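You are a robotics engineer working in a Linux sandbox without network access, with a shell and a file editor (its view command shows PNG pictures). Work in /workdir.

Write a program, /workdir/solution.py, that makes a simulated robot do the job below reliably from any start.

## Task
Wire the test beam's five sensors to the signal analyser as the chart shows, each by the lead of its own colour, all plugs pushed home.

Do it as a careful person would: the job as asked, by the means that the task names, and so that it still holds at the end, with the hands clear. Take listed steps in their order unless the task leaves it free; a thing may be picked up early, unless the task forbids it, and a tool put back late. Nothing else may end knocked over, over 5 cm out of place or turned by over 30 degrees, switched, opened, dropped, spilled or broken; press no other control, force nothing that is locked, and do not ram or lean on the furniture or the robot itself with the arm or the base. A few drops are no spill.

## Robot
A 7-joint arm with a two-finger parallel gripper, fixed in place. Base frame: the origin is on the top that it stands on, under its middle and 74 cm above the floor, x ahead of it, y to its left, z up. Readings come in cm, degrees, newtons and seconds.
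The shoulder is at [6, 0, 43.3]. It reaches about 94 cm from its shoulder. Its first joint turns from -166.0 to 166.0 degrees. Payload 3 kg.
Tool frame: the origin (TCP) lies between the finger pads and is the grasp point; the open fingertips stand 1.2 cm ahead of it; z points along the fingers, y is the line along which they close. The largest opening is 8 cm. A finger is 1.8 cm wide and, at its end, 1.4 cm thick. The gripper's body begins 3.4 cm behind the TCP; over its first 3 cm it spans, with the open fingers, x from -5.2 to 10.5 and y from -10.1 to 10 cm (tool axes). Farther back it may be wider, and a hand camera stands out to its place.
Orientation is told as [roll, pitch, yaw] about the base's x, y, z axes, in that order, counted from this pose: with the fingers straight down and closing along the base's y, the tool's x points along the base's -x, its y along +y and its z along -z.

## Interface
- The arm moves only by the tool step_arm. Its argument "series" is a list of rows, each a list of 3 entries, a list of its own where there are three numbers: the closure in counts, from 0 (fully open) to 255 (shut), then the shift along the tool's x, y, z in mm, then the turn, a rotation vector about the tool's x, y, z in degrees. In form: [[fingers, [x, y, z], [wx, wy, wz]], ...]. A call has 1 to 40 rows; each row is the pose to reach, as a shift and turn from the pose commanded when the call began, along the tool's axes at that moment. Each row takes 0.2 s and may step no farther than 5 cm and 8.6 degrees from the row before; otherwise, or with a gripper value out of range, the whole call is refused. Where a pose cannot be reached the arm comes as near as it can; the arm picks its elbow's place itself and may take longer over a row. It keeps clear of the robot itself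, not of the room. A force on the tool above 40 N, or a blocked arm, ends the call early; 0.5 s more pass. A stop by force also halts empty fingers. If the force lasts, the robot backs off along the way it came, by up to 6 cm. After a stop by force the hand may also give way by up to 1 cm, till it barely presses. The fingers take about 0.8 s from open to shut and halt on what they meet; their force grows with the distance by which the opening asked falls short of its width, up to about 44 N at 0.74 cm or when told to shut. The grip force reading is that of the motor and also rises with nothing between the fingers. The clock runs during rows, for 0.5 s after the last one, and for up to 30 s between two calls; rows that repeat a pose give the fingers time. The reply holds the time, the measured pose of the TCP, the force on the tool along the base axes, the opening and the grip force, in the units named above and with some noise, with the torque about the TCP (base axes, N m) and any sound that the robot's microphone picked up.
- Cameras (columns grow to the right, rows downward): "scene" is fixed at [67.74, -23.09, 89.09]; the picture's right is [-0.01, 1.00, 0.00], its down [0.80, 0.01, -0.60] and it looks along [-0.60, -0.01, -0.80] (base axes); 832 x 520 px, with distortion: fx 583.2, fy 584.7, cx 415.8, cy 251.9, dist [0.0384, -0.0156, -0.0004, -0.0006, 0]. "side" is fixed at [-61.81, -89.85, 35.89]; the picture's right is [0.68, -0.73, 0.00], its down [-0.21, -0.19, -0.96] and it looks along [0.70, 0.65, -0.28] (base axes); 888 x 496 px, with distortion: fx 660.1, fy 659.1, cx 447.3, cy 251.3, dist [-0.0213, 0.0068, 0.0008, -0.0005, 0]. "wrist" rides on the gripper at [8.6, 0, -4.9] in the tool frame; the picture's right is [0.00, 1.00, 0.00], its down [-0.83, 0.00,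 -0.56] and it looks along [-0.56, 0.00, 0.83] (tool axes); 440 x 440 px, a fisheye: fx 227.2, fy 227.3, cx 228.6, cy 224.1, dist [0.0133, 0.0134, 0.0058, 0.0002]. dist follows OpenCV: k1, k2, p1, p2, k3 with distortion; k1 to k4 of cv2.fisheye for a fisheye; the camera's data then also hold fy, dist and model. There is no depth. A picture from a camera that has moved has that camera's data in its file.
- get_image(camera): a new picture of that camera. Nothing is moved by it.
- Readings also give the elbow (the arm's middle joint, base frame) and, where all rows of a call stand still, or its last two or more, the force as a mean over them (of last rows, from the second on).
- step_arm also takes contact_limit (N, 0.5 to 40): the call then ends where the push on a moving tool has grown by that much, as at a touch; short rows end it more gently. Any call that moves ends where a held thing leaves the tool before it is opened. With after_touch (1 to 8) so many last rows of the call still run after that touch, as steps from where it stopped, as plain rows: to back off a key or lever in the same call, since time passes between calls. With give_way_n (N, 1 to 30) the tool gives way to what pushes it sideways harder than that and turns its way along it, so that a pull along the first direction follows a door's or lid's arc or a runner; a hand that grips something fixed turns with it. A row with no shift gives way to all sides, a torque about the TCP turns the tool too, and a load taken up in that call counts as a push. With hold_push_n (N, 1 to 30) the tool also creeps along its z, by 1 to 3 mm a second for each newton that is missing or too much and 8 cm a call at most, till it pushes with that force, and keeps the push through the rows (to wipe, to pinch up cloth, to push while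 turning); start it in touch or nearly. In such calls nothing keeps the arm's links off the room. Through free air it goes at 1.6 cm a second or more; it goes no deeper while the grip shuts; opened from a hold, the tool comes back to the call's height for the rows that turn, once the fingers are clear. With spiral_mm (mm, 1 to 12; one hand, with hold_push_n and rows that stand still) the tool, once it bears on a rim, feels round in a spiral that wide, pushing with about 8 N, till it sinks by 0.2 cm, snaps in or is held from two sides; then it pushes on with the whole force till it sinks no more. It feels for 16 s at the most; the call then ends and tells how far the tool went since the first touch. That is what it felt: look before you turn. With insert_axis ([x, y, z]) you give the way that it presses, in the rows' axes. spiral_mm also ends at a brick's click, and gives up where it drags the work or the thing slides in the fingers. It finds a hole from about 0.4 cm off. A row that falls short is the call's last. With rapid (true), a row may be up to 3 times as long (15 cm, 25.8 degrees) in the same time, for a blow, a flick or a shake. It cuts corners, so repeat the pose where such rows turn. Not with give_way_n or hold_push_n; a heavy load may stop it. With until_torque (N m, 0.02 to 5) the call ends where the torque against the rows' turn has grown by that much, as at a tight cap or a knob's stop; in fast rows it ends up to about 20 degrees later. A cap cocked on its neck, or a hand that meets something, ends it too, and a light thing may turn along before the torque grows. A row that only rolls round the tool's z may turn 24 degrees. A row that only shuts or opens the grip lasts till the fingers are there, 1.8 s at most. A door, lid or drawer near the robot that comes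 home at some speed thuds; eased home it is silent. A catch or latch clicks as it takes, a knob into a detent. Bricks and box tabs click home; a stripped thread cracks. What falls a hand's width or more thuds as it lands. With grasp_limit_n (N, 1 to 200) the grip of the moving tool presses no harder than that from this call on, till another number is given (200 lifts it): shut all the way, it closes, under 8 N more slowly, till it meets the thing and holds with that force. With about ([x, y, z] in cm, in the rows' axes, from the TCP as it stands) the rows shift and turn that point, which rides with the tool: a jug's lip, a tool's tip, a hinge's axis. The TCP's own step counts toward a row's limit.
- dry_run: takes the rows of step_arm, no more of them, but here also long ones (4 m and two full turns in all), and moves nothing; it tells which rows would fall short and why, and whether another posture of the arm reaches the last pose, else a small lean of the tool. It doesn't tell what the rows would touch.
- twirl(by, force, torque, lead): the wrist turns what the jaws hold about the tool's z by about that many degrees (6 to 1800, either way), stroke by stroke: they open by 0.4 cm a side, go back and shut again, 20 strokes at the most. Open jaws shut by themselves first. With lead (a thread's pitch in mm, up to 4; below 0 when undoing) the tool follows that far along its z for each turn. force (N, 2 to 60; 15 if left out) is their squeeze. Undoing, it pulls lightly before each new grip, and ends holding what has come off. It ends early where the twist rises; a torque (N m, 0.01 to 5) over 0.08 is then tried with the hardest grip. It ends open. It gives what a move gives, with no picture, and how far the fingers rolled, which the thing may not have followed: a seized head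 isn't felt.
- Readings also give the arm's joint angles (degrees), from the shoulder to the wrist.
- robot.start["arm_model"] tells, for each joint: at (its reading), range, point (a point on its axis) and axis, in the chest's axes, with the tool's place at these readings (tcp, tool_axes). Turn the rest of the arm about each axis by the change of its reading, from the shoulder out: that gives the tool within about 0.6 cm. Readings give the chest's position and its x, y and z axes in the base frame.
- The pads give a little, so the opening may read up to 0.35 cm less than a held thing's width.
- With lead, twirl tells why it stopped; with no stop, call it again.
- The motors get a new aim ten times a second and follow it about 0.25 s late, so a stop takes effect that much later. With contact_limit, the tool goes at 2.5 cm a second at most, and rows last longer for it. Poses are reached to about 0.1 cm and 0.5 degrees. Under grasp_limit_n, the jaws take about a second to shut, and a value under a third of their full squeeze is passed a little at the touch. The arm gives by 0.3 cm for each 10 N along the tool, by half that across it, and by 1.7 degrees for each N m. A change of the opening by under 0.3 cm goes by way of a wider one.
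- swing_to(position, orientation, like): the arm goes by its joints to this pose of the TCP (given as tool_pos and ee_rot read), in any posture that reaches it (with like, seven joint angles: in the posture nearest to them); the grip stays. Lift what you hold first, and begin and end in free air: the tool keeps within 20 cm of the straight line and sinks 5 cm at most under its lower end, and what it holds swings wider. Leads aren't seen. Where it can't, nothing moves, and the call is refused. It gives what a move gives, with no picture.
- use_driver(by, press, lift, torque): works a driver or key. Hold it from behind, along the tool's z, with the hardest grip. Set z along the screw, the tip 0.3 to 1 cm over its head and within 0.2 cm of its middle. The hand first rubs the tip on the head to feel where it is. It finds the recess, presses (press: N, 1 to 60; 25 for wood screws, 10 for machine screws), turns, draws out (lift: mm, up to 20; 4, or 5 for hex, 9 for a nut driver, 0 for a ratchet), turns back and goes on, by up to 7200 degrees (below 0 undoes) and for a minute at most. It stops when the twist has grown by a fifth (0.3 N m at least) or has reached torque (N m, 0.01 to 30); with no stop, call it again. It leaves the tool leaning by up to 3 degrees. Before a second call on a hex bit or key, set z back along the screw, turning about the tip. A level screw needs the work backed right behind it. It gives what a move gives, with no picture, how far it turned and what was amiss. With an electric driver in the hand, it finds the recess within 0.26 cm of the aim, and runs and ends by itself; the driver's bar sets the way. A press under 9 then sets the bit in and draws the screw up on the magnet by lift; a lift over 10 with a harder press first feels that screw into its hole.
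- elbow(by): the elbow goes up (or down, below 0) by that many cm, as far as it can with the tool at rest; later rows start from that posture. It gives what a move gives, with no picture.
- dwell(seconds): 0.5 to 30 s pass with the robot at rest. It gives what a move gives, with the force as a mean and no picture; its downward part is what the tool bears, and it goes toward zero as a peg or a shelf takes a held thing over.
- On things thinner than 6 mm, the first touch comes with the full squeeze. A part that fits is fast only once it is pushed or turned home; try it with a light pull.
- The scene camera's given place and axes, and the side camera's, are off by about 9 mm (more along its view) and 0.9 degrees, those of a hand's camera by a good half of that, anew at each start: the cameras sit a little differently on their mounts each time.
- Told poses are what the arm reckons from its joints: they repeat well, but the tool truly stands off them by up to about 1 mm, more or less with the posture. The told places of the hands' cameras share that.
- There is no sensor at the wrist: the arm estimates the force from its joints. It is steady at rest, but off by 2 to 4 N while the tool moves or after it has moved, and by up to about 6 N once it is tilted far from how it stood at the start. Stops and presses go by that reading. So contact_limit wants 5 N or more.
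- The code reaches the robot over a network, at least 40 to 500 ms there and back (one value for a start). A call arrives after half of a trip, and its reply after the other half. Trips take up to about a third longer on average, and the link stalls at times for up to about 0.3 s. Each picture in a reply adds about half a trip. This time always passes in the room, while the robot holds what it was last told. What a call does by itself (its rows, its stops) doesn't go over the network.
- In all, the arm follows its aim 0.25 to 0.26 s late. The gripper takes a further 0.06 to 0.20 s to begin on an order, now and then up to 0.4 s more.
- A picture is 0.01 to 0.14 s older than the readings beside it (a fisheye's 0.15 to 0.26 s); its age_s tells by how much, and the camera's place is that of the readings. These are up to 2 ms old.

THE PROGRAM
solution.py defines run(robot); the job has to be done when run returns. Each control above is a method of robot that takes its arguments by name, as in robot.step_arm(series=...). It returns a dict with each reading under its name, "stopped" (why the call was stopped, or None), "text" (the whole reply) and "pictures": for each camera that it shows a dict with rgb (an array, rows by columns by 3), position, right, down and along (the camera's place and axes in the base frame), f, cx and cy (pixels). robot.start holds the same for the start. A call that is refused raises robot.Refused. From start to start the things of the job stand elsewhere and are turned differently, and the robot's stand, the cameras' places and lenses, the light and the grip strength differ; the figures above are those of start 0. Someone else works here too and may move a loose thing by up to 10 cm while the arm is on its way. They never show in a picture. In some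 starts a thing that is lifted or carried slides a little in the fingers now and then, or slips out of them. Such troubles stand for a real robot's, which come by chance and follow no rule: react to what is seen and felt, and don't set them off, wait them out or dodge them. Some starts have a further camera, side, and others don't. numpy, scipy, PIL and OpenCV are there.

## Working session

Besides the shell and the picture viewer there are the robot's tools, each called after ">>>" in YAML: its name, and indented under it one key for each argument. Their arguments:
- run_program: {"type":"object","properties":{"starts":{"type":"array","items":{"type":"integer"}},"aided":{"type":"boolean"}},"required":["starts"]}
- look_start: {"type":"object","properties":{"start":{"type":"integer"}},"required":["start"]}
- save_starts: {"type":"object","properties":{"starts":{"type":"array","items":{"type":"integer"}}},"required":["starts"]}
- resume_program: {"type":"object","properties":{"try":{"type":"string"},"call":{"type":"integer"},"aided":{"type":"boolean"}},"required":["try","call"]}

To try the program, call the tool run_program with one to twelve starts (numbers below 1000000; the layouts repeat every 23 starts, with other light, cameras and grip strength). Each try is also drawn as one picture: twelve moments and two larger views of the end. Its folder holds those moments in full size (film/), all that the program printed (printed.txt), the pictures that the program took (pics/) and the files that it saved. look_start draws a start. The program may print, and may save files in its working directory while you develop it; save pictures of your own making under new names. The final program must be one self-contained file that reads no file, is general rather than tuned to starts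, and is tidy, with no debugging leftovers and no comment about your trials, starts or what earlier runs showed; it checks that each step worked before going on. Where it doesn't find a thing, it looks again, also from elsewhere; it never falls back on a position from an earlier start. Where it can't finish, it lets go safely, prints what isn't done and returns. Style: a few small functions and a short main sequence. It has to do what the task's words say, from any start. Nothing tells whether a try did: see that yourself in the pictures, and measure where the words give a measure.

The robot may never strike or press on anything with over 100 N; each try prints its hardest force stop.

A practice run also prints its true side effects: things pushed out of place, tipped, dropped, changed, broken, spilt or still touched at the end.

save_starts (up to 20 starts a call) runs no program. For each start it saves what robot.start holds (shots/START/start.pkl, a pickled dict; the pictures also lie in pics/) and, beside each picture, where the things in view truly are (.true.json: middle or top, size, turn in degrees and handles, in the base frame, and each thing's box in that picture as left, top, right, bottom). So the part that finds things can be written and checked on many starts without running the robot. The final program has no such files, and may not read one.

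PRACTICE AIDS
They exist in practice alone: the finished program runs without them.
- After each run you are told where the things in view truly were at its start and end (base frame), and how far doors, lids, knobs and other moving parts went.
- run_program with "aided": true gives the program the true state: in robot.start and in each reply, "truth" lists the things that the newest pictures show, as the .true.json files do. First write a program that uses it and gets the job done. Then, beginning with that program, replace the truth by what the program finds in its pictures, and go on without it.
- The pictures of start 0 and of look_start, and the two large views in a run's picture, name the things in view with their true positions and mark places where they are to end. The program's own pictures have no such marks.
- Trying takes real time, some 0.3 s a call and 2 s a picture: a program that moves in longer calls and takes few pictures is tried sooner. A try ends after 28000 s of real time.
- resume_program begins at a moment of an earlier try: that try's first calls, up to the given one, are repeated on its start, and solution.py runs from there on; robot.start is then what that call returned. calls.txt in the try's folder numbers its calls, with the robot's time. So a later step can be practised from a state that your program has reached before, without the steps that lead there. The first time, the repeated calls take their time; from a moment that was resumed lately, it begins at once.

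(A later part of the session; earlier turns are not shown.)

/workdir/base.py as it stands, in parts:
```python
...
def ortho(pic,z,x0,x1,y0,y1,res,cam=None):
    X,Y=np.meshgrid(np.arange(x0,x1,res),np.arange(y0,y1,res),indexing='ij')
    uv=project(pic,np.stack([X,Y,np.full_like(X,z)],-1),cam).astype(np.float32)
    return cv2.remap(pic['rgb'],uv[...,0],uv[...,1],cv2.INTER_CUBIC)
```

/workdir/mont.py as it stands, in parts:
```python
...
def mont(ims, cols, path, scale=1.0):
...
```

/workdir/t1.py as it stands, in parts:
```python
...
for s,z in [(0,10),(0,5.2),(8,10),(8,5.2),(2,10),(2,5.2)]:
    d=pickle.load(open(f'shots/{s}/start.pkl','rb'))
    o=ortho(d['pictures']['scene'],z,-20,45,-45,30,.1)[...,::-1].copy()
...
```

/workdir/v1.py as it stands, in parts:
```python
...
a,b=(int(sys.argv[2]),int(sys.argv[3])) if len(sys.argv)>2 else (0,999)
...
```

View /workdir/v/a.png

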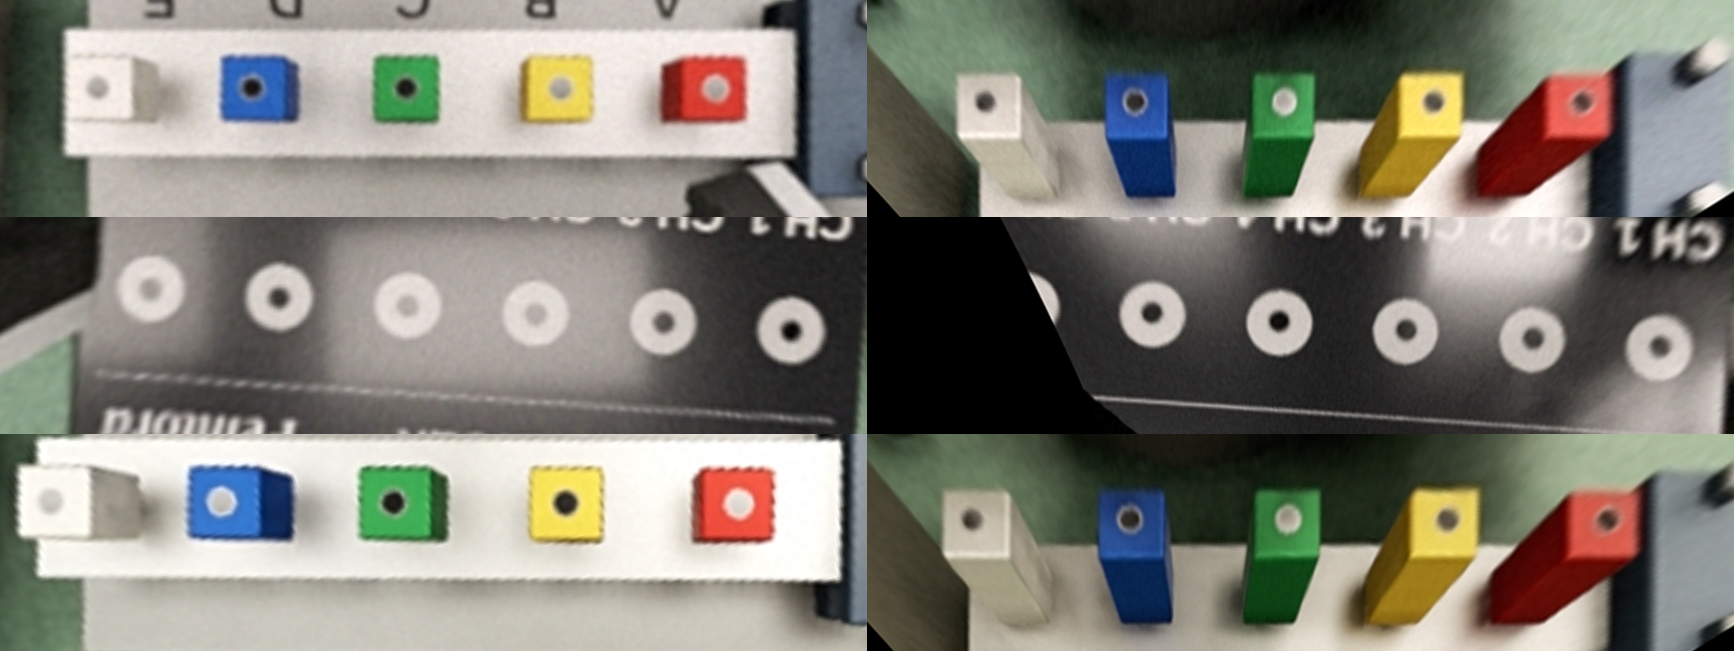

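```bash
cd /workdir && ls && cat base.py && cat arm0.py && cat e1.py
```

```text
arm0.py
base.py
e1.py
mont.py
pics
runs
shots
solution.py
start0
t1.py
t2.py
t3.py
v
v1.py
v2.py
import numpy as np, cv2, pickle, time
from scipy.spatial.transform import Rotation as Rot
DOWN=np.diag([-1.,1.,-1.])
UP=np.array([0,0,1.])
def unit(v):
    v=np.asarray(v,float); return v/np.linalg.norm(v,axis=-1,keepdims=True)
def rot(v): return cv2.Rodrigues(np.asarray(v,float))[0]
def rotvec(R): return Rot.from_matrix(R).as_rotvec()
def pose_of(r):
    return np.array(r['tool_pos'],float), Rot.from_euler('xyz',r['ee_rot'],degrees=True).as_matrix()@DOWN
def euler_of(R): return Rot.from_matrix(R@DOWN).as_euler('xyz',degrees=True)
def frame(az,tilt):
    """tool x heads to azimuth az (deg); tilt>0 raises the camera side (fingers point towards az)."""
    a,t=np.radians([az,tilt]); h=np.array([np.cos(a),np.sin(a),0])
    z=np.sin(t)*h-np.cos(t)*UP; x=np.cos(t)*h+np.sin(t)*UP
    return np.column_stack([x,np.cross(z,x),z])
class Kin:
    def __init__(s,start):
        m=start['arm_model']; c=np.array(start['chest position'])
        s.at=np.radians(m['at']); s.lim=np.radians(m['range']); s.pt=np.array(m['point'])+c; s.ax=unit(m['axis'])
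        s.tcp=np.array(m['tcp'])+c; s.R=np.array(m['tool_axes']).T
    def fk(s,q):
        R=np.eye(3); t=np.zeros(3); P=[];A=[]
        for i in range(7):
            P.append(R@s.pt[i]+t); A.append(R@s.ax[i])
            Ri=rot(s.ax[i]*(q[i]-s.at[i]))
            t=t+R@(s.pt[i]-Ri@s.pt[i]); R=R@Ri
        return R@s.tcp+t,R@s.R,np.array(P),np.array(A)
    def ik(s,p,R,q,n=100):
        q=np.array(q,float)
        for _ in range(n):
            p0,R0,P,A=s.fk(q)
            e=np.r_[p-p0,30*rotvec(R@R0.T)]
            if np.linalg.norm(e)<.02: return q,True
            J=np.vstack([np.cross(A,p0-P).T,30*A.T])
            free=np.ones(7)
            for _ in range(3):
                Jf=J*free
                dq=Jf.T@np.linalg.solve(Jf@Jf.T+1*np.eye(6),e)
                hit=((q<=s.lim[:,0])&(dq<0))|((q>=s.lim[:,1])&(dq>0))
                if not hit.any(): break
                free[hit]=0
            dq*=min(1,.3/np.abs(dq).max())
            q=np.clip(q+dq,s.lim[:,0],s.lim[:,1])
        return q,False
def cam_of(pic):
    return np.array(pic['position'],float),np.column_stack([pic['right'],pic['down'],pic['along']])
def project(pic,X,cam=None):
    c,R=cam or cam_of(pic)
    Y=(np.asarray(X,float)-c)@R; d=pic['dist']
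    if pic['model']=='fisheye':
        r=np.hypot(Y[...,0],Y[...,1])+1e-9; th=np.arctan2(r,Y[...,2]); t2=th*th
        k=th*(1+t2*(d[0]+t2*(d[1]+t2*(d[2]+t2*d[3]))))/r
        x,y=Y[...,0]*k,Y[...,1]*k
    else:
        a,b=Y[...,0]/Y[...,2],Y[...,1]/Y[...,2]; r2=a*a+b*b; k=1+r2*(d[0]+r2*(d[1]+r2*d[4]))
        x=a*k+2*d[2]*a*b+d[3]*(r2+2*a*a); y=b*k+d[2]*(r2+2*b*b)+2*d[3]*a*b
    return np.stack([pic['f']*x+pic['cx'],pic['fy']*y+pic['cy']],-1)
def rays(pic,uv,cam=None):
    c,R=cam or cam_of(pic); uv=np.asarray(uv,float); d=pic['dist']
    x=(uv[...,0]-pic['cx'])/pic['f']; y=(uv[...,1]-pic['cy'])/pic['fy']; rd=np.hypot(x,y)+1e-9
    th=rd.copy()
    if pic['model']=='fisheye':
        for _ in range(8):
            t2=th*th; th=rd/(1+t2*(d[0]+t2*(d[1]+t2*(d[2]+t2*d[3]))))
        v=np.stack([np.sin(th)*x/rd,np.sin(th)*y/rd,np.cos(th)],-1)
    else:
        for _ in range(8):
            t2=th*th; th=rd/(1+t2*(d[0]+t2*(d[1]+t2*d[4])))
        v=unit(np.stack([th*x/rd,th*y/rd,np.ones_like(x)],-1))
    return v@R.T
def on_plane(pic,uv,z,cam=None):
    c,R=cam or cam_of(pic); v=rays(pic,uv,(c,R))
    return c+v*((z-c[2])/v[...,2])[...,None]
def ortho(pic,z,x0,x1,y0,y1,res,cam=None):
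    X,Y=np.meshgrid(np.arange(x0,x1,res),np.arange(y0,y1,res),indexing='ij')
    uv=project(pic,np.stack([X,Y,np.full_like(X,z)],-1),cam).astype(np.float32)
    return cv2.remap(pic['rgb'],uv[...,0],uv[...,1],cv2.INTER_CUBIC)
class Arm:
    def __init__(s,robot):
        s.robot=robot; s.r=robot.start; s.grip=0; s.kin=Kin(robot.start) if 'arm_model' in robot.start else None; s.log=[]
    @property
    def pose(s): return pose_of(s.r)
    @property
    def q(s): return np.radians(s.r['joint angles'])
    def go(s,p,R,step=3.,turn=7.,hold=1,**kw):
        while True:
            p0,R0=s.pose
            d=R0.T@(np.asarray(p,float)-p0); w=np.degrees(rotvec(R0.T@R))
            n=max(1,int(np.ceil(max(np.linalg.norm(d)/step,np.linalg.norm(w)/turn))))
            rows=[[s.grip,(10*d*k/n).tolist(),(w*k/n).tolist()] for k in range(1,n+1)]
            rows+=rows[-1:]*hold
            s.r=s.robot.step_arm(series=rows[:40],**kw)
            if len(rows)<=40 or s.r['stopped']: break
        p1,R1=s.pose
        print('go',np.round(p,1),'err',np.round(p1-p,2),np.degrees(np.linalg.norm(rotvec(R1.T@R))).round(1),'q',s.r['joint angles'],'F',s.r['force'],s.r['stopped'],'t',s.r['t'])
    def fingers(s,g,**kw):
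        s.grip=g; s.r=s.robot.step_arm(series=[[g,[0,0,0],[0,0,0]]]*2,**kw); print('fingers',g,s.r['width'],s.r['grasp_force'])
    def pic(s,cam='wrist',tag=''):
        r=s.robot.get_image(camera=cam); p=dict(r['pictures'][cam]); p['tool']=s.pose; p['tag']=tag; p['cam']=cam; p['width']=s.r['width']; p['truth']=r.get('truth')
        s.log.append(p); pickle.dump(s.log,open('log.pkl','wb')); return p
def swing(a,p,R):
    b=np.degrees(np.arctan2(p[1],p[0]-6+6))
    az=np.degrees(np.arctan2(R[1,0],R[0,0]))
    q7=(180+b-az+215)%360-215
    q,ok=a.kin.ik(np.array(p,float),R,np.radians([b,10,0,150,0,35,q7]))
    t=time.time(); t0=a.r['t']
    try:
        a.r=a.robot.swing_to(position=list(map(float,p)),orientation=euler_of(R).tolist(),like=np.degrees(q).tolist())
    except a.robot.Refused as e: print('refused',e)
    print('swing',ok,np.degrees(q).round(),a.r['joint angles'],(a.pose[0]-p).round(2),'sim',round(a.r['t']-t0,1),'real',round(time.time()-t,1))
def run(robot):
    a=Arm(robot); T=time.time()
    for p,az,tilt in [([28,-32,32],170,0),([26,-12,20],175,35),([27,5,15],195,40),([24,-27,15],140,35),([12,-30,16],85,15),([4,-42,22],180,25),([0,-55,8],180,45),([0,-23,8],90,45),([14,-36,20],290,-30),([23,-22,16],340,-45),([23,2,15],355,-45)]:
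        if tilt==45 or p[0]==14: swing(a,a.pose[0]*[1,1,0]+[0,0,20],a.pose[1]) if a.pose[0][2]<15 else None
        if p==[0,-23,8]: swing(a,[0,-30,16],frame(az,tilt))
        swing(a,p,frame(az,tilt)); t=time.time(); a.pic(); print('pic',round(time.time()-t,1))
    print(time.time()-T,time.time())
```

```bash
cd /workdir && cat t3.py && cat mont.py v1.py && ls runs && ls shots/0 shots/0/pics && cat shots/0/pics/*scene.true.json | head -80
```

```text
from base import *
from scipy.optimize import least_squares
from scipy import ndimage as ni
L=[p for p in pickle.load(open('runs/003_start0/log.pkl','rb')) if p['cam']=='wrist'][4:]
def holes(p,z,x0,x1,y0,y1):
    o=ortho(p,z,x0,x1,y0,y1,.05).astype(np.float32).max(2)
    g=lambda s: cv2.GaussianBlur(o,(0,0),s/.05)
    r=(g(.4)-g(.15))
    k=np.zeros((41,41),np.float32); Y,X=np.mgrid[-20:21,-20:21]*.05; rr=np.hypot(X,Y)
    ring=np.min([ni.shift(g(.1),(10*np.sin(a),10*np.cos(a)),order=0) for a in np.arange(8)*np.pi/4],0)
    s=ring-g(.1)
    pk=np.argwhere((s==ni.maximum_filter(s,30))&(s>25))
    out=[]
    for i,j in pk:
        w=np.maximum(r[i-6:i+7,j-6:j+7],0)
        if w.shape==(13,13):
            c=np.array(ni.center_of_mass(w))-6+[i,j]; out.append([x0+c[0]*.05,y0+c[1]*.05,z])
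    return np.array(out)
nom=np.array([[23,-16-4*i,5.2] for i in range(6)]+[[22.5,-6+4.8*i,5.6] for i in range(5)])
obs=[]
for k,p in enumerate(L):
    H=holes(p,5.3,20,26,-40,18); print(k,H[:,:2].round(2).tolist() if len(H) else '')
    for h in H:
        d=np.linalg.norm(nom[:,:2]-h[:2],axis=1)
        if d.min()<1.8: obs.append((k,d.argmin(),project(p,h)))
def cam(p,x):
    t,R=p['tool']; c,C=cam_of(p); return c+R@x[:3],R@rot(x[3:6])@R.T@C
def res(x):
    X=x[6:].reshape(-1,3)
    return np.concatenate([project(L[k],X[i],cam(L[k],x))-uv for k,i,uv in obs]+[x[:3]/.5*.3,x[3:6]/.01*.3])
s=least_squares(res,np.r_[np.zeros(6),nom.ravel()],loss='soft_l1',f_scale=.5)
print(s.x[:3],np.degrees(s.x[3:6]),s.x[6:].reshape(-1,3).round(2),np.abs(s.fun).mean(),len(obs))
p=L[2]; res=.015
o=ortho(p,.7,-7,4,-23,-15,res,cam(p,s.x))[...,::-1].copy()
for y in np.arange(-23,-15,.5): cv2.line(o,(int((y+23)/res),0),(int((y+23)/res),2000),(0,200,200),1); cv2.putText(o,str(y),(int((y+23)/res),12+12*(int(y*2)%2)),0,.35,(0,0,255),1)
cv2.imwrite('v/a.png',o)
import cv2, numpy as np, sys
def mont(ims, cols, path, scale=1.0):
    ims=[cv2.resize(i,None,fx=scale,fy=scale,interpolation=cv2.INTER_AREA if scale<1 else cv2.INTER_CUBIC) if scale!=1 else i for i in ims]
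    h=max(i.shape[0] for i in ims); w=max(i.shape[1] for i in ims)
    rows=(len(ims)+cols-1)//cols
    o=np.zeros((rows*h,cols*w,3),np.uint8)
    for k,i in enumerate(ims):
        if i.ndim==2: i=np.dstack([i]*3)
        o[k//cols*h:k//cols*h+i.shape[0],k%cols*w:k%cols*w+i.shape[1]]=i
    cv2.imwrite(path,o)
from base import *
from mont import mont
import sys
L=pickle.load(open(sys.argv[1]+'/log.pkl','rb'))
a,b=(int(sys.argv[2]),int(sys.argv[3])) if len(sys.argv)>2 else (0,999)
def im(p):
    i=p['rgb'][...,::-1].copy(); cv2.putText(i,p['tag'],(5,20),0,.6,(0,255,255),2); return i
W=[im(p) for p in L[a:b] if p['cam']=='wrist']; S=[im(p) for p in L[a:b] if p['cam']!='wrist']
print(len(L),len(W),len(S))
if W: mont(W,4,'v/a.png',.85)
if S: mont(S,2,'v/b.png',.8)
003_start0
004_start0
005_start0
006_start0
007_start0
008_start1
008_start17
008_start18
008_start3
008_start7
008_start8
shots/0:
pics
start.pkl

shots/0/pics:
000_scene.json
000_scene.png
000_scene.true.json
000_side.json
000_side.png
000_side.true.json
000_wrist.json
000_wrist.png
000_wrist.true.json
{"time_s": 0.0, "things": [{"name": "red lead", "centre": [-7.1, -31.8, 0.3], "corners": [[-9.4, -40.4, 0.2], [-5.1, -40.5, 0.2], [-4.8, -21.0, 0.7], [-8.8, -21.0, 0.7]], "top_z": 0.7, "box": [329, 212, 431, 242]}, {"name": "red plug", "centre": [-8.8, -18.9, 0.7], "size": [1.4, 1.4, 4.6], "yaw": 180.0, "tilt": 90, "foot_top_z": [0.0, 1.4], "box": [431, 216, 455, 224]}, {"name": "red plug", "centre": [-4.8, -18.9, 0.7], "size": [1.4, 1.4, 4.6], "yaw": 0.0, "tilt": 90, "foot_top_z": [0.0, 1.4], "box": [431, 232, 455, 239]}, {"name": "yellow lead", "centre": [9.3, -60.9, 0.3], "corners": [[-1.5, -62.9, 0.7], [17.9, -63.0, 0.2], [17.9, -58.8, 0.2], [-1.5, -58.9, 0.7]], "top_z": 0.7, "box": [184, 248, 236, 344]}, {"name":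 "yellow plug", "centre": [-3.6, -62.9, 0.7], "size": [1.4, 1.4, 4.6], "yaw": -90.0, "tilt": 90, "foot_top_z": [0.0, 1.4], "box": [212, 229, 223, 249]}, {"name": "yellow plug", "centre": [-3.6, -58.9, 0.7], "size": [1.4, 1.4, 4.6], "yaw": 90.0, "tilt": 90, "foot_top_z": [0.0, 1.4], "box": [233, 229, 243, 249]}, {"name": "green lead", "centre": [0.0, -31.9, 0.3], "corners": [[-1.8, -40.9, 0.2], [1.8, -40.9, 0.2], [1.9, -21.0, 0.7], [-2.0, -21.0, 0.7]], "top_z": 0.7, "box": [324, 242, 431, 271]}, {"name": "green plug", "centre": [-2.0, -18.9, 0.7], "size": [1.4, 1.4, 4.6], "yaw": 180.0, "tilt": 90, "foot_top_z": [-0.1, 1.5], "box": [431, 243, 455, 250]}, {"name": "green plug", "centre": [1.9, -18.9, 0.7], "size": [1.4, 1.4, 4.6], "yaw": 0.0, "tilt": 90, "foot_top_z": [0.0, 1.4], "box": [431, 259, 456, 267]}, {"name": "blue lead", "centre": [11.5, -51.8, 0.3], "corners": [[1.0, -54.8, 0.7], [20.2, -53.1, 0.2], [19.9, -48.9, 0.2], [0.6, -50.8, 0.7]], "top_z": 0.7, "box": [236, 257, 283, 356]}, {"name": "blue plug", "centre": [-1.1, -55.0, 0.7], "size": [1.4, 1.4, 4.6], "yaw": -85.0, "tilt": 90, "foot_top_z": [0.0, 1.4], "box": [251, 239, 259, 259]}, {"name": "blue plug", "centre": [-1.5, -51.0, 0.7], "size": [1.4, 1.4, 4.6], "yaw": 96.0, "tilt": 90, "foot_top_z": [0.0, 1.4], "box": [272, 238, 280, 257]}, {"name": "white lead", "centre": [7.1, -33.2, 0.3], "corners": [[5.1, -41.8, 0.2], [9.3, -41.8, 0.2], [8.9, -22.3, 0.7], [5.0, -22.3, 0.7]], "top_z": 0.7, "box": [313, 270, 425, 305]}, {"name": "white plug", "centre": [5.0, -20.2, 0.7], "size": [1.4, 1.4, 4.6], "yaw": 180.0, "tilt": 90, "foot_top_z": [0.0, 1.4], "box": [425, 273, 449, 280]}, {"name": "white plug", "centre": [8.9, -20.3, 0.7], "size": [1.4, 1.4, 4.6], "yaw": 0.0, "tilt": 90, "foot_top_z": [0.0, 1.4], "box": [424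, 290, 450, 298]}]}
```

View /workdir/start0/pics/000_scene.png

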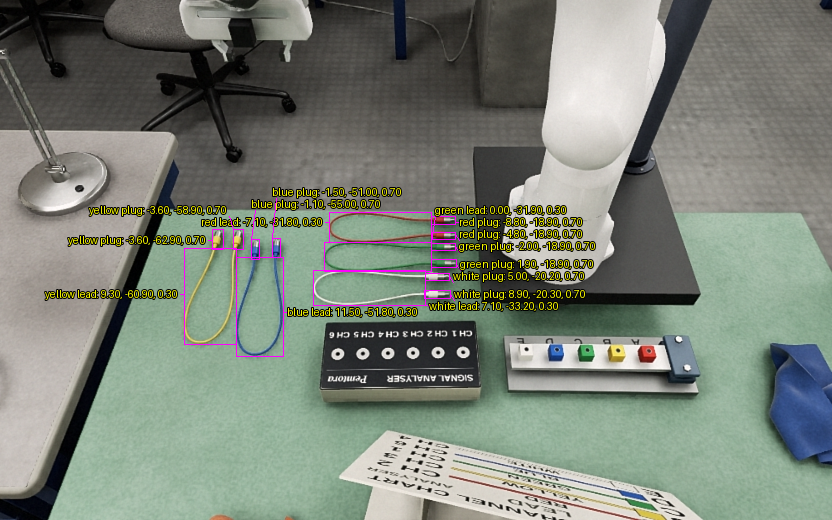

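```bash
cd /workdir && cat > m1.py <<'E'
from base import *
from mont import mont
ims=[]
for s in range(23):
    st=pickle.load(open(f'shots/{s}/start.pkl','rb')); p=st['pictures']['scene']
    o=ortho(p,.5,-16,50,-78,26,.25)[...,::-1].copy(); cv2.putText(o,str(s),(5,20),0,.7,(0,0,255),2); ims.append(o)
mont(ims,4,'v/a.png')
E
python m1.py; python v1.py runs/008_start3 >/dev/null; cp v/a.png v/c.png; python m1.py
```

```text
(no output)
```

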